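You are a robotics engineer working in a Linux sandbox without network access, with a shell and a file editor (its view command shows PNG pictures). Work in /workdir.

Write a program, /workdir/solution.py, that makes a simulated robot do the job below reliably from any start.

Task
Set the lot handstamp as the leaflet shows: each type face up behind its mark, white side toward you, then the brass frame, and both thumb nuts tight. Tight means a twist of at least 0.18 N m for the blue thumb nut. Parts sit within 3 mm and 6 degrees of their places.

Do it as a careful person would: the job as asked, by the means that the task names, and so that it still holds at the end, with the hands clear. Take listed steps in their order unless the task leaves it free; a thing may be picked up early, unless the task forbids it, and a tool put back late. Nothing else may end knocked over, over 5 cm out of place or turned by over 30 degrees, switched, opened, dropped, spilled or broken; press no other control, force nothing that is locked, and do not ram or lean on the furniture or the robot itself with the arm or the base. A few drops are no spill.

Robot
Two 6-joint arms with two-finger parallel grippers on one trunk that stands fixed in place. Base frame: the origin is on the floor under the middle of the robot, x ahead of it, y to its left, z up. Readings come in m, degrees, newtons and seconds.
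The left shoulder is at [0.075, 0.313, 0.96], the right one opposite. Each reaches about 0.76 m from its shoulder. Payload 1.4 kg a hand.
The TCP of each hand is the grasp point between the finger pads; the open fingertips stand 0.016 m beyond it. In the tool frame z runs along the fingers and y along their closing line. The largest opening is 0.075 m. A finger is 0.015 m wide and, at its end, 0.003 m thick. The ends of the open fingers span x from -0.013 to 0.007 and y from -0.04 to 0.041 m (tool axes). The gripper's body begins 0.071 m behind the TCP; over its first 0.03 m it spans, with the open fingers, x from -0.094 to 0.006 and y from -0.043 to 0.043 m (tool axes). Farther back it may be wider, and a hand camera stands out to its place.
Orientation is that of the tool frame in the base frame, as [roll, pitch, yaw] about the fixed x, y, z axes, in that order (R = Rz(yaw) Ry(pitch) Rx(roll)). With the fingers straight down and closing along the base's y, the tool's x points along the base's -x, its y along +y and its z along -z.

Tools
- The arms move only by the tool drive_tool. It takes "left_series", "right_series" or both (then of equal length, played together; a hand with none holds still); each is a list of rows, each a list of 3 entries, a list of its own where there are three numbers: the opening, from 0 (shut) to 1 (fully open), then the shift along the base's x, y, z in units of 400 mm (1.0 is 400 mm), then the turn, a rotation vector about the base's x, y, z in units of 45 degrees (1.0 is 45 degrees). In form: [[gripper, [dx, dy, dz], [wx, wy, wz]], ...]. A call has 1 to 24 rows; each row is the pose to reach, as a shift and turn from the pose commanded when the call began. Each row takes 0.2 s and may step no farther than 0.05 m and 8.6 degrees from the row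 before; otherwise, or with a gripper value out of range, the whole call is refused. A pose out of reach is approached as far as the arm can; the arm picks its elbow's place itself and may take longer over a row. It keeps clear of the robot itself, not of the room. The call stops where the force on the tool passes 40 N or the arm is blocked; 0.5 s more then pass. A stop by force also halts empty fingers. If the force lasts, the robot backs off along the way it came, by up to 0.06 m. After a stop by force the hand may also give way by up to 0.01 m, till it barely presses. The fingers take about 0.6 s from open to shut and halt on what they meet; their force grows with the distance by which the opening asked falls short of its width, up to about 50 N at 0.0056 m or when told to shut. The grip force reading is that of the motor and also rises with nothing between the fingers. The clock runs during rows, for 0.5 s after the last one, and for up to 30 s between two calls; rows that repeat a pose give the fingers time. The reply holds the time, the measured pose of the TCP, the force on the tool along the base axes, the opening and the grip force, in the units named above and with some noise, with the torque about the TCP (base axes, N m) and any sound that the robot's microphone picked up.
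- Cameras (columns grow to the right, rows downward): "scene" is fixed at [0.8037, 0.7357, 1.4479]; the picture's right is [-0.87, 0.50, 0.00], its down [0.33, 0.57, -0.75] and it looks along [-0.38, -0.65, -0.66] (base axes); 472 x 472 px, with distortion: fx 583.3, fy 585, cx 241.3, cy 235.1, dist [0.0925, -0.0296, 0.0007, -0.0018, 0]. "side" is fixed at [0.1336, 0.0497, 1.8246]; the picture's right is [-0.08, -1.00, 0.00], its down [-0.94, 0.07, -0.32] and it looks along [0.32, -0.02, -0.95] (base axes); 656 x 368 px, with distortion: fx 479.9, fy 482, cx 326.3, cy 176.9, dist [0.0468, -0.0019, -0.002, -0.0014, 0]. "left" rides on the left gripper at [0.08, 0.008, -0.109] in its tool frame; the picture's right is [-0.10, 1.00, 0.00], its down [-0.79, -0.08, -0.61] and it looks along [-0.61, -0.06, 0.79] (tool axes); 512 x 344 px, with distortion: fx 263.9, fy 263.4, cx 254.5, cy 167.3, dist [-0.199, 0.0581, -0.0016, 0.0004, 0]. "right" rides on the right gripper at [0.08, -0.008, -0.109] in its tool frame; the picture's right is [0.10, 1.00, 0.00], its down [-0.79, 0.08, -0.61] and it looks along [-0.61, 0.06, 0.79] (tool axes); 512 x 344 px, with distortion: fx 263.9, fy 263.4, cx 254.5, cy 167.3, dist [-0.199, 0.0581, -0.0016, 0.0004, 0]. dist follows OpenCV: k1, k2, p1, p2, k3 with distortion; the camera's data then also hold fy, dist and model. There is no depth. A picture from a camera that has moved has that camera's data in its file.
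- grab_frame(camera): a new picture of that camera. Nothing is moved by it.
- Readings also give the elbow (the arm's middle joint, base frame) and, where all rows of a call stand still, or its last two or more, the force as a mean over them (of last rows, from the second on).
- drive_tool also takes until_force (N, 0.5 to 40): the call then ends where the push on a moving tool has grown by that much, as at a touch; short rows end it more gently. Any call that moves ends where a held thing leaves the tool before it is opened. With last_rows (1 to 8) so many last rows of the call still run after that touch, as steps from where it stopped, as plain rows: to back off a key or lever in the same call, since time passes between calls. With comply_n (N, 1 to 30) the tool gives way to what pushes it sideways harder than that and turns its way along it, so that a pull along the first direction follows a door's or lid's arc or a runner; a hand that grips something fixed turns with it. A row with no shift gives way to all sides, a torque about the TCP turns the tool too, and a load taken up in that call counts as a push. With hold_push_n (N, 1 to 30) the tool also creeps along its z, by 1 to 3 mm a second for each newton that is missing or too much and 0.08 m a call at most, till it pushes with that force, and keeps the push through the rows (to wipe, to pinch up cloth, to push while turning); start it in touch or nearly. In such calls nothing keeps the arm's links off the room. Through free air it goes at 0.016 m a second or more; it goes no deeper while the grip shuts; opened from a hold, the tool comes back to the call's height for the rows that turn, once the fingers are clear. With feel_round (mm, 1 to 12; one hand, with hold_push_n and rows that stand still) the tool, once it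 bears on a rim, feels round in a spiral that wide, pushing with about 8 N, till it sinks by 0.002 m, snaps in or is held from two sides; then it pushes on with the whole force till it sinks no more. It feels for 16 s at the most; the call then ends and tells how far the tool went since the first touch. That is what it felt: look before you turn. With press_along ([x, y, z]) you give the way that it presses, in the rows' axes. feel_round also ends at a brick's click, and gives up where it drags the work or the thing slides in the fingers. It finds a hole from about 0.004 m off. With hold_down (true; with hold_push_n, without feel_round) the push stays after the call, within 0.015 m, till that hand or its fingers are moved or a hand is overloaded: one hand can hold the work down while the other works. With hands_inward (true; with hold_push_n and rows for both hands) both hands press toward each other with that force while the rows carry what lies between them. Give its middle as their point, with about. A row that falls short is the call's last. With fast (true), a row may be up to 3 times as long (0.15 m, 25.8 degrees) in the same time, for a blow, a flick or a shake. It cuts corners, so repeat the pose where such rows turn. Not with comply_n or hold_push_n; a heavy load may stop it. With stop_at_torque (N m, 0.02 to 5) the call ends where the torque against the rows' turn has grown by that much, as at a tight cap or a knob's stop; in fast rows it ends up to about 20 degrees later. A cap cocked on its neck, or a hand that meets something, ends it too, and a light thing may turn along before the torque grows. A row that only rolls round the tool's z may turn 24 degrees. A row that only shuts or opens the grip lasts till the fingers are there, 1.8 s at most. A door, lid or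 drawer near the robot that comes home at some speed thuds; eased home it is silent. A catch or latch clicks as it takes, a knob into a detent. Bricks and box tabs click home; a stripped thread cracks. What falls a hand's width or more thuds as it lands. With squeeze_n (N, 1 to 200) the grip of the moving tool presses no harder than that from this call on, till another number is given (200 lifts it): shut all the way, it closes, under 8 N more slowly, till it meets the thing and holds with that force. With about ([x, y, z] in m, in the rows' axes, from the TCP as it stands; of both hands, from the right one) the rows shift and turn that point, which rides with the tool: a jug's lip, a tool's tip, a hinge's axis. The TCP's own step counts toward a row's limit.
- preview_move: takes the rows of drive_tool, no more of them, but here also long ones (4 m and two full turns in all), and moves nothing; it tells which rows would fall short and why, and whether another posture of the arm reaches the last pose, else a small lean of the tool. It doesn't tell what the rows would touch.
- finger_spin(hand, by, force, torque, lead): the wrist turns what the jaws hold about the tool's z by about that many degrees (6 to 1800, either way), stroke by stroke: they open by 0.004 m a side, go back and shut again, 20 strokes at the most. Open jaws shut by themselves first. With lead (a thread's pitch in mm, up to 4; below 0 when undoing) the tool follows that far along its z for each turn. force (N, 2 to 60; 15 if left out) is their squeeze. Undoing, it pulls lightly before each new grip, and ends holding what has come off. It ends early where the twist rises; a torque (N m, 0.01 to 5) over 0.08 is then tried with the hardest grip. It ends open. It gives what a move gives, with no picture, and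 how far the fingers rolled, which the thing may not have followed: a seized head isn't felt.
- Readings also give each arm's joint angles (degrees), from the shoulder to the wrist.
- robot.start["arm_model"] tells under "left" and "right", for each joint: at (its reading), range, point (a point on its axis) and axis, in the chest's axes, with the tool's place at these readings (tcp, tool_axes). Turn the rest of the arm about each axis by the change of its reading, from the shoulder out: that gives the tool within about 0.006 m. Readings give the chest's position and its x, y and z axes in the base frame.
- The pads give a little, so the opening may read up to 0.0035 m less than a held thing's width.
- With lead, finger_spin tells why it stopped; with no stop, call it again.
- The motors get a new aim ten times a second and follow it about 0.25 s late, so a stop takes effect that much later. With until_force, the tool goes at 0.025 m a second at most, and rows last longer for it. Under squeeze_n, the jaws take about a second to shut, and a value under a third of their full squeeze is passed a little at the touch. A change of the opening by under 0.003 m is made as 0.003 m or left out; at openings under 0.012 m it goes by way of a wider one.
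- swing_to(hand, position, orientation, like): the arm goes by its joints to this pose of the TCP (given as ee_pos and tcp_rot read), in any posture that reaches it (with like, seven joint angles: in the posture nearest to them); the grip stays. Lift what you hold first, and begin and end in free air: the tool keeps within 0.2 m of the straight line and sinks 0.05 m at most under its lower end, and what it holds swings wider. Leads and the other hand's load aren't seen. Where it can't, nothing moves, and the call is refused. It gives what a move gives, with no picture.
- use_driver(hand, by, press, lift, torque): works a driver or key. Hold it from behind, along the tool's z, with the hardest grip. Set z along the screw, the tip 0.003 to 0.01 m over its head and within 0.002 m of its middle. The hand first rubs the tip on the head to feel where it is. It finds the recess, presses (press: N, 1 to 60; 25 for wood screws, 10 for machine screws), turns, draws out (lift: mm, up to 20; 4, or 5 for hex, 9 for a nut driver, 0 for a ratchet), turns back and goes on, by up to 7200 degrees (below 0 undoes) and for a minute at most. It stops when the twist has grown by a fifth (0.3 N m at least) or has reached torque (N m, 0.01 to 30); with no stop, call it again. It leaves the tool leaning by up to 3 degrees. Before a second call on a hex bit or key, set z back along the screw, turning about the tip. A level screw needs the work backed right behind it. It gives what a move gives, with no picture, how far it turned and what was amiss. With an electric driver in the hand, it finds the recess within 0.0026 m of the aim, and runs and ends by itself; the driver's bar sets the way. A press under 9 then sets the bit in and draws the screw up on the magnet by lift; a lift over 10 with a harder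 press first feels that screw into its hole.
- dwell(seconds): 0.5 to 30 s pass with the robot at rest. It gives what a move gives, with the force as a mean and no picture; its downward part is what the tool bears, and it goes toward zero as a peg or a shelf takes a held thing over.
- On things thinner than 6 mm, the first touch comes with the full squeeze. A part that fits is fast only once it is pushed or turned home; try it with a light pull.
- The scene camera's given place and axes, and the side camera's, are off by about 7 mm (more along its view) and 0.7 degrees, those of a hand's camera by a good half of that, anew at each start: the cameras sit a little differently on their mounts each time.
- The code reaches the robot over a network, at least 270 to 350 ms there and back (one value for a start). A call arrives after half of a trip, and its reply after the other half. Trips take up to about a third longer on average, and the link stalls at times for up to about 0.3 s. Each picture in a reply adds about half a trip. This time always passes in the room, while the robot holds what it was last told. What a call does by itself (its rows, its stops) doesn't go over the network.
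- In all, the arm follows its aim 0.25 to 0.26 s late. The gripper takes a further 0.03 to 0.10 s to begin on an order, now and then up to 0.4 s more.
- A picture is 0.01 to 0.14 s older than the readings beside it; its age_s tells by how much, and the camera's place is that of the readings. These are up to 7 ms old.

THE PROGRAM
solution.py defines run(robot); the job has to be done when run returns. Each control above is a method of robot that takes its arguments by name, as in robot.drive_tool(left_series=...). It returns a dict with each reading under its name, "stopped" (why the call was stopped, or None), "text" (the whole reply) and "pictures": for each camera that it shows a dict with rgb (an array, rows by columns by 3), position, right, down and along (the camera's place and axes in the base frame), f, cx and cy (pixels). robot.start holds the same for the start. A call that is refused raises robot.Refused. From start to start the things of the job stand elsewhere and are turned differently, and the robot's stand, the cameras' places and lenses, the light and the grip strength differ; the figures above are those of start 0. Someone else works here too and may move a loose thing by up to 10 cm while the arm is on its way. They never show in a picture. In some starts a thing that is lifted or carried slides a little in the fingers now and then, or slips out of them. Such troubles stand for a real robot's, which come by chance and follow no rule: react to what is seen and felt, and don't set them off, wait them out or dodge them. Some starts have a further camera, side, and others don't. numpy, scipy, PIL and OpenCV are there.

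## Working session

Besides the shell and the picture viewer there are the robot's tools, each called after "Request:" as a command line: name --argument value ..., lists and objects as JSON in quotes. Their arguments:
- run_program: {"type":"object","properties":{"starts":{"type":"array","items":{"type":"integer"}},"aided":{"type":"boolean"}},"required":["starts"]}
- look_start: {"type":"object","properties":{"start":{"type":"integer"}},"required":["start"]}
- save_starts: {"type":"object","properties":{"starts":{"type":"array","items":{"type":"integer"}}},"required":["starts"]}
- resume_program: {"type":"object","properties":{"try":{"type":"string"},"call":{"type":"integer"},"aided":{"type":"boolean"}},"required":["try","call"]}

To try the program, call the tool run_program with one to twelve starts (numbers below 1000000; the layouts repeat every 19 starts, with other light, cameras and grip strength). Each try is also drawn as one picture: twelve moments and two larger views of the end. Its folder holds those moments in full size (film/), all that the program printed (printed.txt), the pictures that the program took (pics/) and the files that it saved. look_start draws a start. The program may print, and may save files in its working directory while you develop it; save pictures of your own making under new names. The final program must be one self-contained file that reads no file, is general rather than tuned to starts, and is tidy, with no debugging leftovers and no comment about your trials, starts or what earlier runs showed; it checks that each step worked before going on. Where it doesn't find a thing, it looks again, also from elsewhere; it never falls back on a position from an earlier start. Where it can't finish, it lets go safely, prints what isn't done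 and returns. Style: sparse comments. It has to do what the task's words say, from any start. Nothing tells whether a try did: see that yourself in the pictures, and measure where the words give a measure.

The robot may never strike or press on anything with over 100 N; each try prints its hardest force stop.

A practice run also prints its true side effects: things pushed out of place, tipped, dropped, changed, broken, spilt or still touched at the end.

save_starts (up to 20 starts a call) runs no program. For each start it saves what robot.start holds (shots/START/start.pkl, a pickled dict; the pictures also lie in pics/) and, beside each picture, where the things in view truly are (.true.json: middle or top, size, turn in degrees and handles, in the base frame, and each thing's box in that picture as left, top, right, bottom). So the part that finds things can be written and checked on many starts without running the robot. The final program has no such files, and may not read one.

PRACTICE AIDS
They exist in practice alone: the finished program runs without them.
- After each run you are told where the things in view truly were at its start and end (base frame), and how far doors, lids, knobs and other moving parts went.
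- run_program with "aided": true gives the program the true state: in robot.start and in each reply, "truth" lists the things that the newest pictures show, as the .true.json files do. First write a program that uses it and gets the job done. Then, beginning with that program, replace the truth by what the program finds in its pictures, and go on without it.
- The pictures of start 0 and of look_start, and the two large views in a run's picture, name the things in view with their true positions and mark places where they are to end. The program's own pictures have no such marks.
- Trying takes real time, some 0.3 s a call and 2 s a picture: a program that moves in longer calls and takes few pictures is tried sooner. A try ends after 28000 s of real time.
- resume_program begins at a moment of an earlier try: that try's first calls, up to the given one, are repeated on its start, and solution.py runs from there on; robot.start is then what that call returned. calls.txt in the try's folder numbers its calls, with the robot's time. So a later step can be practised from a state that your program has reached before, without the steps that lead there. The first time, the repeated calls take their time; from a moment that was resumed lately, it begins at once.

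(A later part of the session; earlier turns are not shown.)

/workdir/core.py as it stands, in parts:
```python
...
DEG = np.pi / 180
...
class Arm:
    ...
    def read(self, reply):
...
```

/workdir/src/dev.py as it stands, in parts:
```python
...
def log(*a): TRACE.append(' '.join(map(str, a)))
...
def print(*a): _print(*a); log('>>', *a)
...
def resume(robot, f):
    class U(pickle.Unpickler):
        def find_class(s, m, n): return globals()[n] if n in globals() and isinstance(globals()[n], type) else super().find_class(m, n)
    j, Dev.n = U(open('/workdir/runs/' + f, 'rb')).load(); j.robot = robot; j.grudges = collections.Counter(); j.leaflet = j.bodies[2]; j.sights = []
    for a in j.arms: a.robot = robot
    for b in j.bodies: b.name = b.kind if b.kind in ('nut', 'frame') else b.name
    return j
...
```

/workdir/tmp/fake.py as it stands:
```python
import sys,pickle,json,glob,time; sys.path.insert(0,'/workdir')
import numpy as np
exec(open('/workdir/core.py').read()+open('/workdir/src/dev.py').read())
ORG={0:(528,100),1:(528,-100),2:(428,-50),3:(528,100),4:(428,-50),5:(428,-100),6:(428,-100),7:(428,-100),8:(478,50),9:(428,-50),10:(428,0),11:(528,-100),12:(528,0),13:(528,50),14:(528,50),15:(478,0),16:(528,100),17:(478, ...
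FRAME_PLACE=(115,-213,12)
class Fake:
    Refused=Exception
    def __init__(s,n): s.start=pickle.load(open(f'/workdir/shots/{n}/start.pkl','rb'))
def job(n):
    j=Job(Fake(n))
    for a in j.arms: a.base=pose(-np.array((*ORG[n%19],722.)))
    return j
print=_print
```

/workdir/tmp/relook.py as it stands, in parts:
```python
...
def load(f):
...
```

```bash
cd /workdir; sed -n 222,250p src/d_arm.py; python - <<'E'
import pickle,re
import numpy as np
L=pickle.load(open('runs/057_start226/log.pkl','rb'))
for i in list(range(424,434))+list(range(741,756)):
    k,kw,r=L[i]; 
    if k=='grab_frame': continue
    s=kw.get('right_series')
    print(i,k,[(a,len(b)) for a,b in kw.items()] if k!='swing_to' else np.round(kw['position'],4),np.round(np.array(s[-1][1])*400,1) if s else '',r.get('clock'),r.get('right_ee_pos'),r.get('right_joint angles'),[l[:200] for l in r['text'].split('\n') if not re.match(r'(left|right)_|clock|chest',l)][:2])
E
grep -n "settle\|pick right" runs/057_start226/trace.txt | cut -c1-150 | tail -32
```

```text
    def tremble(self, tools, forces=(0, 0, 0), strength=1.0, fade=8):
        """Goes through tool poses, one to a row, with a tremor that frees the joints of their friction."""
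        forces = np.broadcast_to(forces, (len(tools), 3))
        rows = np.minimum(np.arange(len(tools) + fade + 1), len(tools) - 1)
        q = self.inverse(inv(self.base) @ np.array(tools), self.joints)[0]
        aims = (q - self.error(q) + self.bias(q, forces))[rows]
        sizes = np.r_[np.full(len(tools), strength), np.linspace(strength, 0.55, fade), 0]
        return self.send(aims + (sizes * (-1) ** np.arange(len(rows)))[:, None] * TREMBLE, self.asked)

    def poise(self, goal, within=0.6, tries=4):
        """Brings the tool to rest at a pose in free air, as closely as the readings can tell."""
        for _ in range(tries):
            self.tremble([goal] * 2, strength=1.3)
            miss = gap(goal, self.tool)
            self.sag += 0.5 * (self.inverse(inv(self.base) @ goal, self.joints)[0] - self.joints)
            self.sag = np.clip(self.sag, -DEG, DEG)
            if norm(miss[:3] * (1, 1, 0.5)) < within:
                break
        return miss

    def in_rows(self, aims):
        rows = [self.aim]
        for aim in aims:
            fine = self.forward(np.linspace(rows[-1], aim, 9))[0]
            steps = gap(fine[1:], fine[:-1])
            n = 8 * max(norm(steps[:, :3], axis=1).max() / 45, norm(steps[:, 3:], axis=1).max() / (8 * DEG))
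            rows += list(np.linspace(rows[-1], aim, int(n) + 2)[1:])
        return np.array(rows[1:])

424 drive_tool [('right_series', 21)] [ 130.4  486.4 -157.5] 988.6 [0.3605, 0.0034, 0.794] [40.3, 33.8, 0.0, 106.8, 18.6, 66.6, -46.1] ["right joints allow a turn about the tool's z of: [170.0, -70.0]"]
426 drive_tool [('right_series', 3)] [ -6.9  -3.8 -29.7] 991.1 [0.3568, 0.0032, 0.7676] [40.5, 37.4, 0.0, 107.9, 14.6, 66.3, -46.0] ["right joints allow a turn about the tool's z of: [170.0, -70.0]"]
427 drive_tool [('right_series', 2)] [ 5.8  2.1 11.2] 992.4 [0.3583, 0.0029, 0.7684] [40.3, 37.3, 0.0, 107.9, 14.5, 66.2, -46.1] ["right joints allow a turn about the tool's z of: [170.0, -70.0]"]
429 swing_to [0.3583 0.0029 0.7684]  994.4 [0.3581, 0.0028, 0.768] [40.3, 37.3, 0.0, 107.9, 14.4, 66.2, -46.1] []
430 drive_tool [('right_series', 4)] [ 3.9  1.6 47.3] 996.1 [0.3582, 0.0029, 0.8072] [40.3, 32.2, 0.0, 105.6, 22.0, 66.2, -46.2] ["right joints allow a turn about the tool's z of: [170.0, -70.0]"]
431 drive_tool [('right_series', 15)] [85.7 61.9 13.7] 1000.2 [0.4487, 0.0655, 0.8335] [45.2, 53.9, 0.0, 59.7, 46.8, 106.6, 44.2] ["right joints allow a turn about the tool's z of: [70.0, -170.0]"]
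433 drive_tool [('right_series', 8)] [-101.   -49.6  -24.1] 1004.7 [0.3474, 0.0137, 0.8008] [45.6, 41.8, 0.0, 88.2, 42.2, 96.1, 46.8] ["right joints allow a turn about the tool's z of: [70.0, -170.0]"]
741 drive_tool [('left_series', 3)]  1742.6 [0.2361, -0.4845, 0.9525] [-40.3, 2.3, 0.0, 108.3, 67.8, 89.8, -38.5] ["left joints allow a turn about the tool's z of: [200.0, -30.0]"]
742 drive_tool [('left_series', 17)]  1747.2 [0.2361, -0.4845, 0.9525] [-40.3, 2.3, 0.0, 108.3, 67.8, 89.8, -38.5] ["left joints allow a turn about the tool's z of: [70.0, -170.0]"]
743 drive_tool [('right_series', 16)] [ 275.3  275.3 -170.4] 1751.7 [0.5123, -0.2092, 0.7862] [6.4, 55.3, 0.0, 67.8, 55.0, 89.1, 57.2] ["right joints allow a turn about the tool's z of: [60.0, -180.0]"]
745 drive_tool [('right_series', 3)] [ -5.8  -3.8 -30.2] 1754.0 [0.5089, -0.212, 0.7594] [6.4, 57.3, 0.0, 70.4, 50.6, 90.0, 57.4] ["right joints allow a turn about the tool's z of: [60.0, -180.0]"]
746 drive_tool [('right_series', 7)] [ 4.1 -0.2  8.4] 1756.5 [0.5093, -0.2118, 0.7592] [6.4, 57.6, 0.0, 70.0, 50.8, 89.9, 57.3] ["right joints allow a turn about the tool's z of: [60.0, -180.0]"]
747 drive_tool [('right_series', 7)] [-0.  0.  0.] 1758.8 [0.5084, -0.2122, 0.7589] [6.4, 57.5, 0.0, 70.1, 51.0, 90.0, 57.4] ["right joints allow a turn about the tool's z of: [60.0, -180.0]"]
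749 drive_tool [('right_series', 3)] [ -4.9   0.3 -27.9] 1761.1 [0.5076, -0.2129, 0.7381] [6.5, 59.7, 0.0, 71.0, 48.0, 90.4, 57.5] ["right joints allow a turn about the tool's z of: [60.0, -180.0]"]
750 drive_tool [('right_series', 7)] [ 4.6 -0.5  7.5] 1763.6 [0.5085, -0.2137, 0.7383] [6.3, 59.6, 0.0, 71.1, 47.8, 90.2, 57.4] ["right joints allow a turn about the tool's z of: [60.0, -180.0]"]
751 drive_tool [('right_series', 7)] [-0.   0.1  0. ] 1765.9 [0.5097, -0.2147, 0.7393] [6.2, 59.7, 0.0, 70.5, 48.2, 90.1, 57.1] ["right joints allow a turn about the tool's z of: [60.0, -180.0]"]
752 swing_to [ 0.5097 -0.2147  0.7393]  1766.9 [0.5097, -0.2149, 0.7394] [6.1, 59.7, 0.0, 70.5, 48.2, 90.1, 57.1] []
753 drive_tool [('right_series', 3)] [ 4.3 -0.2 48.3] 1768.5 [0.509, -0.2147, 0.7774] [6.1, 55.9, 0.0, 68.6, 54.2, 90.1, 57.1] ["right joints allow a turn about the tool's z of: [60.0, -180.0]"]
754 drive_tool [('right_series', 4)] [-13.8   5.5  -0.3] 1770.5 [0.5004, -0.2121, 0.7808] [6.6, 54.5, 0.0, 70.6, 54.5, 90.0, 57.3] ["right joints allow a turn about the tool's z of: [60.0, -180.0]"]
98:  pick right type ?[-121.9 52.9 2.4 | 53.5 89.0 -40.6] y180 t65 c9.0
101:     settle 1.2 [1.7 1.3 0.3 | 0.3 -0.4 0.0] F[-1.5, -0.6, 0.8] M[-0.01, -0.02, -0.05] o27.4 f0
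236:  pick right type T[-45.3 -262.5 0.0 | -0.0 0.0 -4.2] y90 t30 c3.8
299:  pick right type O[-45.6 -305.1 0.0 | -0.1 0.2 0.9] y90 t30 c3.8
326:  pick right type O[-44.6 -304.0 0.0 | -0.1 0.0 0.9] y90 t35 c4.4
329:     settle 1.2 [-2.2 0.8 0.5 | 0.1 0.5 -0.0] F[-0.6, 0.2, -1.6] M[-0.01, 0.0, 0.02] o31.0 f0
367:  pick right type L[-116.2 -42.6 -12.0 | 0.0 -0.0 2.2] y90 t30 c3.8
392:     settle 1.5 [1.3 -0.1 3.0 | -0.3 -0.3 0.1] F[1.3, -0.8, -0.1] M[-0.01, 0.0, 0.01] o15.6 f20
459:  pick right frame[114.5 -212.4 11.9 | -0.1 0.2 -0.2] y-90 t10 c3.3
522:  pick right nut[24.8 -194.8 -0.6 | 0.2 -0.9 -72.3] y60 t40 c3.3
609:  pick right nut[24.9 -264.8 -0.4 | -0.2 -0.2 11.0] y-60 t0 c0.0
611:     settle 2 [-5.6 1.1 -0.2 | 0.1 0.6 0.1] F[-1.0, -0.1, 0.6] M[-0.01, -0.01, 0.0] o40.5 f0
613:     settle 1.2 [-7.3 3.5 -1.0 | -0.0 0.7 0.1] F[0.0, 0.4, -0.3] M[0.01, -0.01, 0.06] o40.5 f0
617:  pick right nut[24.9 -264.7 -0.4 | 0.3 -0.4 -168.5] y120 t0 c0.0
633:  pick right nut[12.6 -244.0 -0.0 | -0.0 -0.0 133.7] y-60 t10 c0.2
635:     settle 2 [1.4 0.1 2.9 | 0.1 -0.4 -0.1] F[1.3, 0.7, -0.2] M[0.0, 0.02, 0.04] o40.1 f0
650:  pick right nut[-18.1 -181.8 -0.0 | -0.1 0.0 -145.9] y150 t10 c0.2
```

```bash
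cd /workdir; python - <<'E'
exec(open('/workdir/tmp/fake.py').read())
import os
for f in sorted(glob.glob('runs/057_start226/c*.ck'),key=lambda f:int(f.split('/c')[-1][:-3]))[-9:]:
    j=resume(Fake(17),f[5:]); print(f[-8:],*['%s sag%s aim-read%s'%(a.side,np.round(a.sag/DEG,2).tolist(),np.round((a.aim-a.reading)/DEG,1).tolist()) for a in j.arms])
E
sed -n 455,480p runs/057_start226/trace.txt | cut -c1-200
```

```text
/c514.ck left sag[0.0, 0.0, 0.0, 0.0, 0.0, 0.0] aim-read[-0.2, -1.2, -0.0, -0.0, 0.3, -0.3] right sag[0.0, 0.0, 0.0, 0.0, 0.0, 0.0] aim-read[-0.5, -0.7, 0.5, 0.4, -0.7, -0.6]
/c516.ck left sag[0.0, 0.0, 0.0, 0.0, 0.0, 0.0] aim-read[-0.2, -0.9, 0.0, 0.2, 0.6, 0.5] right sag[0.0, 0.0, 0.0, 0.0, 0.0, 0.0] aim-read[-0.5, -0.7, 0.5, 0.4, -0.7, -0.6]
/c564.ck left sag[0.04, -0.15, -0.11, 0.12, -0.09, 0.03] aim-read[-0.0, -0.9, -0.8, 0.4, -0.1, 0.1] right sag[0.0, 0.0, 0.0, 0.0, 0.0, 0.0] aim-read[-0.3, -0.3, -1.0, 0.8, 0.2, -0.6]
/c576.ck left sag[0.04, -0.15, -0.11, 0.12, -0.09, 0.03] aim-read[-0.3, -0.7, -0.1, 0.0, 0.4, 0.3] right sag[0.0, 0.0, 0.0, 0.0, 0.0, 0.0] aim-read[-0.3, -0.3, -1.0, 0.8, 0.2, -0.6]
/c578.ck left sag[0.04, -0.15, -0.11, 0.12, -0.09, 0.03] aim-read[-0.3, 0.9, -0.6, 0.4, 0.3, 0.4] right sag[0.0, 0.0, 0.0, 0.0, 0.0, 0.0] aim-read[-0.3, -0.3, -1.0, 0.8, 0.2, -0.6]
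/c742.ck left sag[0.0, 0.0, 0.0, 0.0, 0.0, 0.0] aim-read[-0.1, -1.0, -0.4, 0.1, 0.3, 0.1] right sag[-0.05, -0.1, -0.33, -0.15, 0.0, -0.0] aim-read[-0.1, -0.8, 0.8, 0.1, 0.3, -0.2]
c1094.ck left sag[0.0, 0.0, 0.0, 0.0, 0.0, 0.0] aim-read[-0.7, -0.4, -0.0, 0.5, -0.6, -0.7] right sag[0.0, 0.0, 0.0, 0.0, 0.0, 0.0] aim-read[-0.1, -0.7, -1.3, 0.9, -0.3, -0.2]
c1096.ck left sag[0.0, 0.0, 0.0, 0.0, 0.0, 0.0] aim-read[-0.7, -0.4, -0.0, 0.5, -0.6, -0.7] right sag[0.0, 0.0, 0.0, 0.0, 0.0, 0.0] aim-read[0.1, -0.9, -0.1, -0.5, 0.3, 0.4]
c1097.ck left sag[0.0, 0.0, 0.0, 0.0, 0.0, 0.0] aim-read[-0.7, -0.4, -0.0, 0.5, -0.6, -0.7] right sag[0.0, 0.0, 0.0, 0.0, 0.0, 0.0] aim-read[0.1, -0.2, 0.3, -0.2, 0.0, 0.0]
  offset type O[0.1 -33.4 15.9 | 0.0 0.1 0.0] -> 2.1
  offset type L[0.1 -47.3 15.8 | 0.0 0.1 0.0] -> 2.4
done check_line clock 1190 cpu 2
checkpoint c516 call 516
  pick right frame[114.5 -212.4 11.9 | -0.1 0.2 -0.2] y-90 t10 c3.3
    k184 r t1203 0.72 [-1.4 3.0 0.6 | 0.1 0.3 0.4] frame:64/157  
    k185 r t1205 0.78 [-0.6 2.6 0.8 | 0.3 0.0 0.2] frame:72/179  
     send 2 [111.6 -212.7 27.9 | 7.9 -7.8 -89.9] F[0.6, 1.2, 3.2] M[-0.06, -0.06, -0.01] o40.3 f51
    k186 r t1209 0.83 [-0.2 1.0 0.9 | 0.1 -0.0 -0.1] frame:75/176  
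    k187 r t1212 0.80 [-0.3 -0.3 -1.5 | 0.0 0.1 -0.0] frame:71/152 held [115.0 -213.0 54.8 | -1.0 0.1 -0.3]  TRUE[-0.  -1.   0.2] y0 t0/1
  put right [-125.0 -160.0 -12.0 | 0.0 0.0 10.0]
    k188 r t1217 0.79 [1.0 -2.2 -0.3 | -0.1 0.1 -0.1] block:88/59 frame:65/171 held [-123.3 -163.2 28.2 | -1.0 9.9 9.8]  TRUE[-0.3  1.1  2.8] y0 t10/10
    k189 r t1227 0.81 [-0.2 1.0 0.5 | 0.1 0.1 0.0] block:87/60 frame:59/128  
  pick left frame[-125.4 -159.9 -12.0 | 0.0 0.0 10.1] y-90 t10 c0.2
    k190 l t1239 0.86 [4.0 1.6 0.1 | -0.2 -0.0 0.3] block:58/46 frame:68/214  
    k191 l t1241 0.85 [-0.6 0.9 0.2 | 0.1 0.2 0.0] block:17/36 F:77/85 frame:85/170  
     send 2 [-126.4 -157.3 6.3 | -6.9 -8.4 -79.8] F[-1.8, 1.9, -0.2] M[-0.12, -0.07, 0.05] o39.7 f51
    k192 l t1246 0.75 [-1.0 1.0 -0.6 | 0.2 0.1 -0.0] block:29/11 F:67/90 frame:81/166  
    k193 l t1249 0.85 [-1.9 -0.9 -1.2 | 0.1 0.1 -0.1] block:46/43 frame:54/183 held [-126.6 -160.4 30.8 | -0.8 -0.0 10.1]  TRUE[-0.4  0.3  1.2] y-0 t0/1
    k194 l t1254 0.76 [-0.9 -2.1 1.4 | -0.1 0.0 -0.1] block:81/26 2:82/25 7:70/28 frame:70/207 9:65/35 4:65/28 T:88/18 O:62/48 held [0.2 0.1 75.6 | 0.7 0.0 -0.3]  TRUE[ 0.8 -0.1  0.4] y0 t1/1
    k195 l t1261 0.69 [-0.3 0.4 -0.1 | 0.1 0.1 -0.1] block:100/3 2:59/36 3:60/29 7:67/39 frame:77/201 9:65/50 4:60/23 T:100/3 O:100/10 L:77/27 held [-1.3 2.3 56.1 | 0.6 0.5 -0.1]  TRUE[ 0.2 -0.2 -1.1]
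    k196 l t1268 0.78 [0.4 0.6 0.6 | -0.0 0.1 0.1] block:100/6 2:67/27 3:92/17 7:71/34 frame:63/174 9:67/48 4:79/18 T:100/15 O:84/7 L:100/16 held [1.5 1.5 56.8 | -0.0 -0.1 0.4]  TRUE[ 0.5 -0.5 -0.8] y
     tremble  [2.0 0.8 51.8 | -0.3 -0.4 0.1] F[1.4, -1.2, -3.7] M[0.03, 0.03, 0.0] o39.7 f51
     tremble push [-0.9 1.7 40.5 | 0.2 0.4 -0.2] F[0.5, -0.3, -4.1] M[-0.03, 0.0, 0.01] o39.7 f50
     tremble  [-0.2 0.8 39.7 | 0.1 0.2 0.0] F[-0.6, 0.8, -4.9] M[0.02, -0.04, 0.0] o39.7 f51
     tremble push [-1.2 1.3 33.3 | 0.3 0.4 -0.2] F[0.3, -0.8, -4.3] M[0.0, -0.03, 0.01] o39.7 f51
```

```bash
cd /workdir; wc -l src/*.py; cat mk.sh; cat src/g_job.py
```

```text
    88 src/a_geom.py
   271 src/b_model.py
   277 src/c_vision.py
   190 src/c_vision2.py
   300 src/d_arm.py
   137 src/dev.py
   101 src/e_plan.py
   437 src/f_bench.py
   596 src/g_job.py
    23 src/x1.py
    24 src/x10.py
     6 src/x11.py
    13 src/x12.py
    14 src/x13.py
    57 src/x14.py
    15 src/x15.py
    20 src/x2.py
    14 src/x3.py
    23 src/x4.py
    26 src/x5.py
    21 src/x6.py
    16 src/x7.py
     5 src/x8.py
    13 src/x9.py
  2687 total
#!/bin/bash
cd /workdir; cat src/[a-h]_*.py > core.py; cat core.py src/dev.py "$@" > solution.py; python -m py_compile solution.py


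# ---------------------------------------------------------------- handling

RELAY_COST, DETOUR_COST = 6, 40
NO_WAY = np.inf, None, None, None
SQUEEZES = {'type': 20, 'nut': 25, 'frame': 200}
WEIGHTS = {'type': 0, 'nut': 0, 'frame': 4.4}
# A type enters the slot tipped forward by this many degrees.
TIP = 4


class Handler(Bench):
    """Takes parts, passes them on and sets them down."""

    def options(self, body, T, seating, most=10):
        """The cheapest ways to take a thing from a pose or to seat it there: (cost, arm, grip)."""
        grips = [g for g in grips_for(body.kind) if g.seats or not seating]
        obstacles, options = self.obstacles(body), []
        tools = T @ np.array([g.tool for g in grips])
        for arm in self.arms:
            costs = reach_costs(arm, tools)
            if seating and body.kind == 'type':
                costs = np.maximum(costs, reach_costs(arm, nudged(T, np.r_[0, 0, 0, Y * TIP * DEG]) @ inv(T) @ tools))
            costs, ways = costs + [g.cost + self.grudges[arm, g] for g in grips] + self.whims(len(grips)), []
            for k in np.argsort(costs):
                if np.isinf(costs[k]) or len(ways) >= most and costs[k] > sorted(w[0] for w in ways)[most - 1]:
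                    break
                ways.append((costs[k] + room_cost(arm, obstacles, tools[k], grips[k], seating), arm, grips[k]))
            options += sorted((w for w in ways if np.isfinite(w[0])), key=by_first)[:most]
        return sorted(options, key=by_first)

    def spots(self, body):
        """Free places where a thing can be set down, to be taken anew."""
        if body.kind == 'frame':
            spots = [yawed((x, y, TABLE), a) for x in (-125, -110) for y in range(-200, 201, 40) for a in (-10, 0, 10)]
        else:
            spots = [yawed((x, y, z), a) for x, z in ((-112, TABLE), (-56, 0)) for y in range(-120, 121, 40)
                     for a in range(0, 360 if body.kind == 'type' else 30, 30)]
        obstacles, outline = self.obstacles(body), body.outline[body.outline[:, 2] < 2] + 12 * Z
        return np.array([T for T in spots if obstacles.distance(carried(T, outline)).min() > 9])

    def relay(self, body, takes, seats, spots, best=NO_WAY):
        """The best way by a spot, if it beats `best`. Where one spot won't do, it leads toward the middle."""
        obstacles = self.obstacles(body)
        if not takes or not len(spots):
            return best
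        there = np.array([cost + reach_costs(arm, spots @ grip.down) for cost, arm, grip in takes])
        back = np.array([cost + reach_costs(arm, spots @ grip.tool) for cost, arm, grip in seats]
                        + [DETOUR_COST + np.abs(yaw_of(spots)) / 15 + np.abs(spots[:, 1, 3]) / 20])
        totals = RELAY_COST + there[:, None] + back + np.abs(spots[:, 1, 3]) / 200 + (spots[:, 2, 3] < 0) / 2
        totals += self.whims(len(spots))

        @functools.cache
        def room(arm, grip, spot, down):
            return room_cost(arm, obstacles, spots[spot] @ (grip.down if down else grip.tool), grip)

        for i, k, spot in zip(*np.unravel_index(np.argsort(totals, None), totals.shape)):
            if not totals[i, k, spot] < best[0] - 1:
                break
            cost = totals[i, k, spot] + room(*takes[i][1:], spot, True)
            if cost < best[0] and k < len(seats):
                cost += room(*seats[k][1:], spot, False)
            best = min(best, (cost, *takes[i][1:], spots[spot]), key=by_first)
        return best

    def by_spot(self, body, takes, seats=(), best=NO_WAY):
        """Like `relay`; a fallen type that can't be stood up at once is laid down where it can."""
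        spots = self.spots(body)
        best = self.relay(body, takes, seats, spots, best)
        if best is not NO_WAY or body.kind != 'type' or body.standing_type or not len(spots):
            return best
        attitude = max(body.attitudes(), key=lambda T: T[2, :3] @ body.T[2, :3])
        rightings = [(reach_costs(arm, spots @ grip.down).min(), arm, grip) for arm in self.arms
                     for grip in grips_for('type') if not grip.seats and (attitude @ grip.tool)[2, 2] < -0.6]
        takes = [(cost, arm, dataclasses.replace(grip, down=None)) for cost, arm, grip in takes]
        return self.relay(body, takes, rightings, spots @ attitude)

    def plan(self, body, goal):
        """The cost and the first move of the best way to a goal: arm, grip, and a spot if it goes by one."""
        obstacles, poses = self.obstacles(body), body.poses_alike()
        seats, best, chosen = self.options(body, goal, True, 40), NO_WAY, body.T
        for seat_cost, arm, grip in seats:
            if seat_cost > min(best[0], seats[0][0] + 10):
                break
            for cost, T in zip(seat_cost + reach_costs(arm, poses @ grip.tool), poses):
                if cost < best[0] and (cost := cost + room_cost(arm, obstacles, T @ grip.tool, grip)) < best[0]:
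                    best, chosen = (cost, arm, grip, None), T
        if seats and best[0] > RELAY_COST + seats[0][0]:
            takes = self.options(body, body.T, False, 10 if body.T[2, 2] > 0.9 else 40)
            best = self.by_spot(body, takes, seats[:10], best)
        if best[3] is None:
            body.T = chosen
        return best

    def pick(self, arm, body, grip):
        self.grudges[arm, grip] += 3
        self.use(arm)
        self.travel(arm, shifted(body.T @ grip.tool, Z * 45), grip.opening)
        share = 0
        for height, within in ((21, 2), (0, 1.2)):
            self.take_stock(arm)
            share = max(share - 0.1, self.found.get(body, (0, 0))[1])
            if body not in self.bodies or height == 0 and share < 0.4:
                body.sure = False
                raise Trouble('the %s is not where it was' % body.name)
            if np.isinf(room_cost(arm, self.obstacles(body), body.T @ grip.tool, grip)):
                raise Trouble('no room for the fingers at the ' + body.name)
            arm.settle(shifted(body.T @ grip.tool, Z * height), within)
        arm.set_opening(0, may_stop=True, squeeze_n=SQUEEZES[body.kind])
        if not -4.5 < arm.opening - grip.width < 2.5:
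            arm.set_opening(grip.opening)
            self.forget(body)
            raise Trouble('missed the ' + body.name)

        def between_pads(tool):
            return nudged(inv(grip.tool), gap(inv(tool) @ body.T, inv(grip.tool)) * (1, 0, 1, 0, 1, 0))

        body.T = nudged(body.T, gap(arm.tool @ between_pads(arm.tool), body.T) * (1, 1, 0, 0, 0, 1))
        body.doubt = spread((1, 1, 0.2), (0.7, 0.7, 1.5))
        with contextlib.suppress(Unseen):
            self.look(arm)
        arm.taken = arm.anchor = arm.grip = between_pads(arm.tool)
        arm.held, body.holder, arm.way, arm.burden = body, arm, grip, WEIGHTS[body.kind]
        arm.slide(shifted(arm.tool, Z * 45))
        self.look(arm)

    def put(self, arm, spot):
        body = arm.held

        def resting():
            tool = spot @ arm.way.down @ inv(arm.grip @ arm.way.tool)
            lowest = np.vstack([carried(arm.grip, body.outline), finger_points(arm.opening, [17], 5)])
            return shifted(tool, Z * (carried(spot, body.outline)[:, 2].min() - carried(tool, lowest)[:, 2].min()))

        self.travel(arm, shifted(resting(), Z * 35))
        self.take_stock(arm)
        arm.slide(shifted(resting(), Z * 5))
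        arm.slide(shifted(resting(), -Z), 3)
        self.release(arm, 14)
        body.sure = body.name != UNREAD and body.T[:3, 2] @ spot[:3, 2] > 0.9
        body.T = nudged(spot, gap(body.T, spot) * (1, 1, 0, 0, 0, 1))
        body.doubt = spread((2, 2, 0.05), (0.1, 0.1, 3) if body.T[2, 2] > 0.9 else 3)
        arm.slide(shifted(arm.tool, Z * 45))
        self.take_stock(arm)

    @staticmethod
    def release(arm, extra):
        if arm.burden:
            arm.unload()
        arm.held.holder = None
        arm.held = None
        arm.set_opening(arm.opening + extra)

    def fetch(self, name, goal):
        """Gets a part into a hand that can seat it at its goal."""
        for _ in range(5):
            body = self.find(name, goal[:3, 3])
            _, arm, grip, spot = self.plan(body, goal)
            if arm is None:
                body.sure = False
                break
            self.pick(arm, body, grip)
            if spot is None:
                return arm
            self.put(arm, spot)
        raise Trouble('no way to take the ' + name)

    def set_aside(self, arm):
        _, _, grip, spot = self.by_spot(arm.held, [(0, arm, arm.way)])
        if spot is None:
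            raise Trouble('nowhere to put the ' + arm.held.name)
        arm.way = grip
        self.put(arm, spot)

    def move_aside(self, body):
        _, arm, grip, spot = self.by_spot(body, self.options(body, body.T, False, 40))
        if arm is None:
            raise Trouble('no way to take the ' + body.name)
        self.pick(arm, body, grip)
        self.put(arm, spot)

    def clear_hand(self):
        """Brings the working hand up and empty."""
        arm = self.active or self.arms[0]
        arm.aim_anew()
        if arm.held:
            arm.set_opening(0, 3, may_stop=True)
            if arm.opening < arm.way.width - 6:
                self.forget(arm.held)
                arm.held, arm.burden = None, 0
        if not arm.held and arm.asked == 0:
            arm.set_opening(arm.opening + 12)
        if arm.tool[2, 3] < 90 and not arm.slide(shifted(arm.tool, Z * 40), may_stop=True):
            arm.slide(shifted(arm.tool, (-25, 0, 25)), may_stop=True)
        if arm.held:
            with contextlib.suppress(Unseen):
                self.look(arm)
            self.set_aside(arm)

    def persist(self, step, *arguments, tries=8):
        """Repeats a step till it works."""
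        self.grudges.clear()
        for attempt in range(tries):
            self.whim = attempt
            try:
                if attempt:
                    self.clear_hand()
                return step(*arguments)
            except Exception as trouble:
                print('Trouble:', trouble)
                if attempt == tries - 1:
                    raise

    def doubt_line(self):
        """Allows for the seated types being pushed along their slot."""
        for body in self.bodies:
            if body.seated and body.kind == 'type':
                body.doubt = spread((0.2, 1.5, 0.1), 0.4)

    def work(self, arm, poses, pace):
        """Takes the held thing through some poses that may lie beyond what it touches."""
        tools = [arm.tool] + [T @ inv(arm.grip) for T in poses]
        paces = np.broadcast_to(pace, len(poses))
        arm.follow(np.vstack([arm.line(a, b, p, False) for a, b, p in zip(tools, tools[1:], paces)]))

    def ease_down(self, arm, goal, ledges):
        """Works the held thing down to its goal on the block, past the ledges that it may land on.

        Each ledge is given by its height, the height at which it is passed, and where along the block its gap lies.
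        """
        def at(x, y, z):
            return self.block.T @ goal @ pose((x, y, z)) @ inv(arm.grip)

        def off():
            return (inv(self.block.T @ goal) @ arm.held.T)[:3, 3]

        def passes(top, below, along):
            arm.tremble([at(0, along, z) for z in np.linspace(off()[2], top - 2, int(abs(off()[2] - top)) + 2)],
                        strength=0.8, fade=4)
            centre, rows = np.array([0, along]), np.arange(18)
            for radius in (0, 1.3, 2.2, 3, 1.7):
                if off()[2] < below:
                    break
                angles = rows * 0.5 + self.rng.uniform(0, 2 * np.pi)
                ring = radius * np.interp(rows, (0, 3, 15, 17), (0, 1, 1, 0)) * [np.cos(angles), np.sin(angles)]
                push = np.minimum(rows / 3, 1) * (2 + 0.3 * arm.burden)
                arm.tremble([at(*xy, top - 2) for xy in centre + ring.T], -push[:, None] * Z, 0.8, 5)
                centre = np.clip(centre - 0.6 * (off()[:2] - (0, along)), -3, 3)
            return off()[2] < below

        hover, along = ledges[0][0] + 7, ledges[0][2]
        self.travel(arm, at(0, along, hover + 16))
        self.look(arm)
        for _ in range(6):
            for _ in range(2):
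                arm.poise(at(0, along, hover), tries=2)
                self.look(arm)
            self.doubt_line()
            if all(passes(*ledge) for ledge in ledges):
                self.look(arm)
                if off()[2] < ledges[-1][1] + 1:
                    return
            arm.tremble([at(0, 0, z) for z in np.linspace(off()[2], hover + 2, 12)], strength=0.7, fade=4)
        raise Trouble('the %s would not go on' % arm.held.name)


# --------------------------------------------------------------------- job

NUT_OPENING, THREAD = 42, 1.0
# Twists in N m that count as tight, stroke by stroke; they allow for the friction in the readings.
TWISTS = 0.45, 0.45, 0.4, 0.36, 0.33
NUT_SEAT = BLOCK_TOP + FRAME_THICK


class Job(Handler):
    def __init__(self, robot):
        super().__init__(robot)
        self.side, self.line, self.frame, self.nuts, self.tight = 1, [], None, {}, set()
        self.inspected = False

    def slot_place(self, count, side):
        """The pose of a type in a row that is packed from the slot's end toward -side."""
        return self.block.T @ pose((0, side * ((count + 0.5) * TYPE_WIDTH - SLOT_END), SLOT_FLOOR))

    def place_of(self, body):
        """For planning the line counts as packed, since each new type pushes it together."""
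        return self.slot_place(self.line.index(body), self.side) if body in self.line else body.T

    def choose_side(self):
        """Chooses the end of the slot to begin at."""
        types, costs = {glyph: self.find('type ' + glyph) for glyph in LINE}, {}
        for side in (1, -1):
            poses, costs[side] = {body: body.T for body in types.values()}, 0
            for count, glyph in enumerate(LINE[::side]):
                costs[side] += min(self.plan(types[glyph], self.slot_place(count, side))[0], 100)
                types[glyph].T = self.slot_place(count, side)
            for body, T in poses.items():
                body.T = T
        self.side = min(costs, key=costs.get)

    def seat_type(self):
        """Sets the next type down along its neighbour."""
        count, side = len(self.line), self.side

        def at(x, y, z, tip=TIP):
            return self.slot_place(count, side) @ pose((x, side * y, z), turn(Y * tip * DEG))

        def off():
            return (inv(at(0, 0, 0, 0)) @ body.T)[:3, 3] * (1, side, 1)

        arm = self.fetch('type ' + LINE[::side][count], at(0, 0, 0, 0))
        body = arm.held
        self.travel(arm, at(-2, 5, 44) @ inv(arm.grip))
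        self.look(arm)
        for more in range(5):
            arm.settle(at(-2, 4, 17) @ inv(arm.grip), 1.5, 2)
            self.look(arm)
            along, press = (-0.5 - more if count else 5), -2 - more
            self.work(arm, [at(-2.5, along, 14), at(-2.5, along, 6), at(6 + more, along, 5), at(2, -1, press)], (3, 3, 2, 3))
            if off()[2] < 6.5 + 0.4 * more:
                self.work(arm, [at(1, -1, press, 0), at(0, -5, press - 1, 0)], (4, 2))
                self.look(arm)
                # A type that has slid in the fingers seems too high or too far along.
                if off()[2] < min(2.5 + 1.5 * more, 6.5) and -6 < off()[1] < 2.5:
                    break
        else:
            raise Trouble('the %s would not go into the slot' % body.name)
        self.release(arm, 9)
        body.T = at(0, np.clip(off()[1], 0, 1), 0, 0)
        body.doubt, body.seated = spread((0.2, 0.7, 0.1), 0.4), True
        self.line.append(body)
        arm.slide(shifted(arm.tool, Z * 40))

    def add_type(self):
        if self.whim:
            self.check_line()
        if len(self.line) < len(LINE):
            self.clear_block('type ' + LINE[::self.side][len(self.line)])
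            self.seat_type()
            self.look(self.active)
            if self.offset(self.line[-1]) is None:
                self.check_line()

    def offset(self, body):
        """How far along the slot the last picture shows a type from its mark; None unless it sits right."""
        mark = self.block.T @ pose((0, (LINE.index(body.name[-1]) - 3.5) * PITCH, SLOT_FLOOR))
        face = Face(self.view, body.T[:3, 3] + FACE * Z)
        _, fit, T = face.best(face.like(body.name, mark, 20))
        off = gap(inv(mark) @ T, pose())
        reads_right = self.frame or face.lead(body.name, mark) > -0.03
        if fit > 0.7 and reads_right and abs(off[0]) < 1.8 and abs(off[1]) < 4.5:
            body.T = mark @ pose(off[1] * Y)
            return off[1]

    def offsets(self, types):
        """The offsets of some seated types, from as many views from the front as it takes."""
        offsets = [None] * len(types)
        for whim in (0, 4, 8):
            unread = [body for body, offset in zip(types, offsets) if offset is None]
            if unread:
                self.look(self.view_from(np.mean([b.middle for b in unread], 0) + 12 * Z, 50, facing=0, whim=whim))
                offsets = [self.offset(body) if offset is None else offset for body, offset in zip(types, offsets)]
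        return offsets

    def check_line(self):
        """Reads the line; from the first type on that doesn't sit right, its types count as loose again."""
        offsets, wrong = self.offsets(self.line), []
        while None in offsets:
            body = self.line.pop()
            body.seated, body.sure = False, True
            if offsets.pop() is None:
                wrong.append(body.name)
                self.forget(body)
        for name in wrong:
            print('Trouble: the %s does not sit right' % name)
            self.find(name)

    def clear_block(self, wanted):
        """Moves what lies loose on the block away, unless it is just the part wanted next."""
        strays = [body for body in self.loose() if (np.abs(body.middle[:2]) < (30, 115)).all()]
        if [body.name for body in strays] != [wanted]:
            for body in sorted(strays, key=lambda b: -self.side * b.middle[1]):
                self.move_aside(body)

    def set_line(self):
        self.persist(self.choose_side)
        for _ in range(3 * len(LINE)):
            self.persist(self.add_type)
            if len(self.line) == len(LINE):
                self.persist(self.check_line)
            if len(self.line) == len(LINE):
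                return
        raise Trouble('the line does not read right')

    def lay_frame(self):
        goal = pose(Z * BLOCK_TOP)
        self.clear_block(FRAME)
        arm = self.fetch(FRAME, self.block.T @ goal)
        frame = arm.held
        middle = np.mean([(inv(self.block.T) @ self.line[end].T)[1, 3] for end in (0, -1)])
        self.ease_down(arm, goal, [(24.5, 21, middle), (18, 14.5, 0), (0, 4, 0)])
        self.release(arm, 10)
        frame.T = self.block.T @ goal
        arm.slide(shifted(arm.tool, Z * 45))
        return frame

    def set_frame(self):
        def sits():
            return np.abs(carried(inv(self.block.T) @ frame.T, frame.outline) - frame.outline - BLOCK_TOP * Z).max() < 2.5

        frame = self.find(FRAME)
        if not sits():
            frame = self.lay_frame()
        frame.doubt, self.block.doubt = spread((0.7, 0.7, 1), (0.5, 0.5, 0.4)), spread((1, 1, 0.05), (0.02, 0.02, 0.4))
        self.doubt_line()
        for whim in (0, 4, 8):
            self.look(self.view_from(frame.middle, 80, whim=whim) if whim else self.active)
            if self.found.get(frame, (0, 0))[1] > 0.55 and sits():
                self.frame, frame.seated = frame, True
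                return
        self.forget(frame)
        raise Trouble('the frame does not lie flat on the block')

    def spread_line(self):
        """Shares the slot's play out by pushing half of the types along, so that none is left far from its mark."""
        for limit in (1.7, 1.7, 2, 2.3):
            offsets = self.offsets(self.line)
            if None in offsets or max(np.abs(offsets)) < limit:
                return
            way = -np.sign(max(offsets, key=abs))
            obstacles, grips = self.obstacles(*self.line), [g for g in grips_for('type') if g.seats]
            tools = self.block.T @ pose((0, way * TYPE_WIDTH, SLOT_FLOOR + 2)) @ np.array([g.tool for g in grips])
            cost, arm, tool = min(((cost + grip.cost + room_cost(arm, obstacles, tool, grip), arm, tool) for arm in self.arms
                                   for cost, grip, tool in zip(reach_costs(arm, tools), grips, tools)), key=by_first)
            if np.isinf(cost):
                return
            self.use(arm)
            self.travel(arm, shifted(tool, Z * 30), 30)
            self.look(arm)
            arm.settle(tool, 1.2)
            arm.set_opening(0, squeeze_n=10)
            arm.slide(shifted(arm.tool, 12 * way * Y), 2, may_stop=True)
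            arm.set_opening(26)
            self.doubt_line()
            arm.slide(shifted(arm.tool, Z * 35))

    def start_nut(self, stud):
        goal = pose((0, stud, STUD_TOP))
        arm = self.fetch(NUT, shifted(self.block.T @ goal, -4 * Z))
        nut = arm.held
        self.ease_down(arm, goal, [(0, -2.6, 0)])
        self.release(arm, 16)
        nut.T, nut.doubt, nut.seated = shifted(self.block.T @ goal, Z * -3.8), spread((0.7, 0.7, 1), 0.3), True
        self.nuts[stud] = nut
        arm.slide(shifted(arm.tool, Z * 30))

    def strokes_for(self, centre):
        """The arm, tilt and yaws of the longest stroke that can be made round a stud."""
        obstacles = self.obstacles(self.block, self.frame, *self.nuts.values())
        yaws, best = np.arange(-180, 181, 10), (0, None)
        for arm, tilt in itertools.product(self.arms, (0, 10, 20, 30, 40, -10, -20, -30)):
            tools = pose(centre) @ np.array([nut_grip(yaw, tilt) for yaw in yaws])
            good = reach_costs(arm, tools) < 2.5
            good[good] = clearance(arm, obstacles, tools[good], NUT_OPENING) > 2
            for run in (list(run) for ok, run in itertools.groupby(yaws, dict(zip(yaws, good)).get) if ok):
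                run = run[max(len(run) - 18, 0) // 2:][:18]
                merit = run[-1] - run[0] - abs(tilt) / 2 + 15 * (arm is self.active)
                if len(run) > 2:
                    best = max(best, (merit, arm, tilt, run[-1], run[0]), key=by_first)
        if best[1] is None:
            raise Trouble('no room to turn a nut')
        return best[1:]

    def fit_nut(self, stud):
        """Starts a nut on a stud, runs it down with light strokes and tightens it."""
        def seat():
            return carried(self.block.T, np.array([[0, stud, NUT_SEAT]]))[0]

        def at(yaw):
            return pose(np.r_[seat()[:2], nut.T[2, 3]]) @ nut_grip(yaw, tilt)

        def sweep(begin, end):
            return arm.joints_for(np.array([at(yaw) for yaw in np.linspace(begin, end, abs(end - begin) // 7 + 2)]))[0]

        def twist():
            return arm.reply[arm.side + '_wrist_torque'][2]

        def give_up(why):
            self.forget(self.nuts.pop(stud))
            raise Trouble('the nut ' + why)

        def gauge():
            for _ in range(3):
                nut.doubt = spread((0.5, 0.5, 1), 0.2)
                self.look(arm)
                sight, miss = unit(nut.T[:3, 3] + NUT_THICK * Z - self.view.place), seat() - nut.T[:3, 3]
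                if self.found.get(nut, (0, 0))[1] > 0.45 and norm(miss[:2]) < 5:
                    nut.T = shifted(nut.T, sight * (miss[:2] @ sight[:2]) / (sight[:2] @ sight[:2] + 0.03))
                    return nut.T[2, 3] - seat()[2]
            give_up('is not on its stud')

        def stroke():
            """A light stroke: how far it went, and whether the nut held it back."""
            arm.set_opening(0, 1, may_stop=True, squeeze_n=10)
            whole = arm.follow(sweep(first, last), may_stop=True, stop_at_torque=0.1)
            if whole:
                idle.append(twist())
            end = min(range(first, last - 1, -2), key=lambda yaw: norm(gap(arm.tool, at(yaw))[3:]))
            arm.set_opening(NUT_OPENING, 1)
            nut.T = shifted(nut.T, -Z * np.clip(nut.T[2, 3] - seat()[2], 0, (first - end) / 360 * THREAD))
            arm.follow(sweep(end, first))
            return first - end, not whole or idle[-1] > np.median(idle) + 0.1

        def hard_stroke():
            """A short stroke with the hardest grip; gives the twist that the nut bore."""
            arm.set_opening(0, 1, may_stop=True, squeeze_n=200)
            felt = [0]
            for yaw in range(first - 3, max(last, first - 36) - 1, -3):
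                arm.send(np.tile(arm.aim_for(at(yaw)), (2, 1)), 0, may_stop=True)
                felt.append(twist() - np.median(idle))
                if felt[-1] > TWISTS[0] or arm.opening < 22 or norm(gap(arm.tool, at(yaw))[:2]) > 5:
                    break
            arm.set_opening(NUT_OPENING, 1)
            arm.follow(sweep(yaw, first))
            return max(felt)

        def tighten():
            for enough in TWISTS:
                felt = hard_stroke()
                if felt > enough or felt < 0.15:
                    break
            return felt > enough

        if stud not in self.nuts:
            self.start_nut(stud)
        nut = self.nuts[stud]
        arm, tilt, first, last = self.strokes_for(seat())
        self.use(arm)
        self.travel(arm, shifted(at(first), Z * 30), NUT_OPENING)
        gauge()
        arm.settle(at(first), 1.2)
        idle, turned, gauged = [0], 0, [(0, gauge())]
        while turned < 12 * 360:
            angle, snug = stroke()
            turned += max(angle, 30)
            if snug or turned > gauged[-1][0] + 330:
                gauged.append((turned, gauge()))
                height = gauged[-1][1]
                stalled = [turned - then for then, was in gauged if was < height + 0.5][0]
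                if height < 2.2 + 0.3 * self.whim and (snug or stalled > 330) and tighten():
                    self.tight.add(stud)
                    arm.slide(shifted(arm.tool, Z * 35))
                    return
                if height > 4 and stalled > 900:
                    give_up('does not take the thread')
        raise Trouble('the nut does not get tight')

    def inspect(self):
        if any(offset is None or abs(offset) > 3 for offset in self.offsets(self.line)):
            raise Trouble('the line does not read right')

    def do(self):
        self.persist(self.survey, tries=1)
        self.set_line()
        for step in (self.set_frame, self.spread_line, self.inspect):
            self.persist(step)
        for stud in (STUD_Y, -STUD_Y):
            self.persist(self.fit_nut, stud)
        self.persist(self.inspect, tries=3)
        self.inspected = True

    def leave(self):
        arm = self.active
        if arm:
                self.persist(self.clear_hand)
            if arm.held:
                arm.slide(shifted(arm.tool, -Z * arm.tool[2, 3]), may_stop=True, until_force=6)
                self.release(arm, 14)
            self.persist(self.park, arm)

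    def undone(self):
        missing = ['type ' + glyph for glyph in LINE[::self.side][len(self.line):]]
        missing += ['the brass frame'] * (self.frame is None) + ['a tight thumb nut'] * (2 - len(self.tight))
        return missing or ['the last check'] * (not self.inspected)


def run(robot):
    job = Job(robot)
    for stage in (job.do, job.leave):
        try:
            stage()
        except Exception as trouble:
            print('Stopped:', trouble)
    print('Not done: ' + ', '.join(job.undone()) if job.undone() else 'The handstamp is set.')
```

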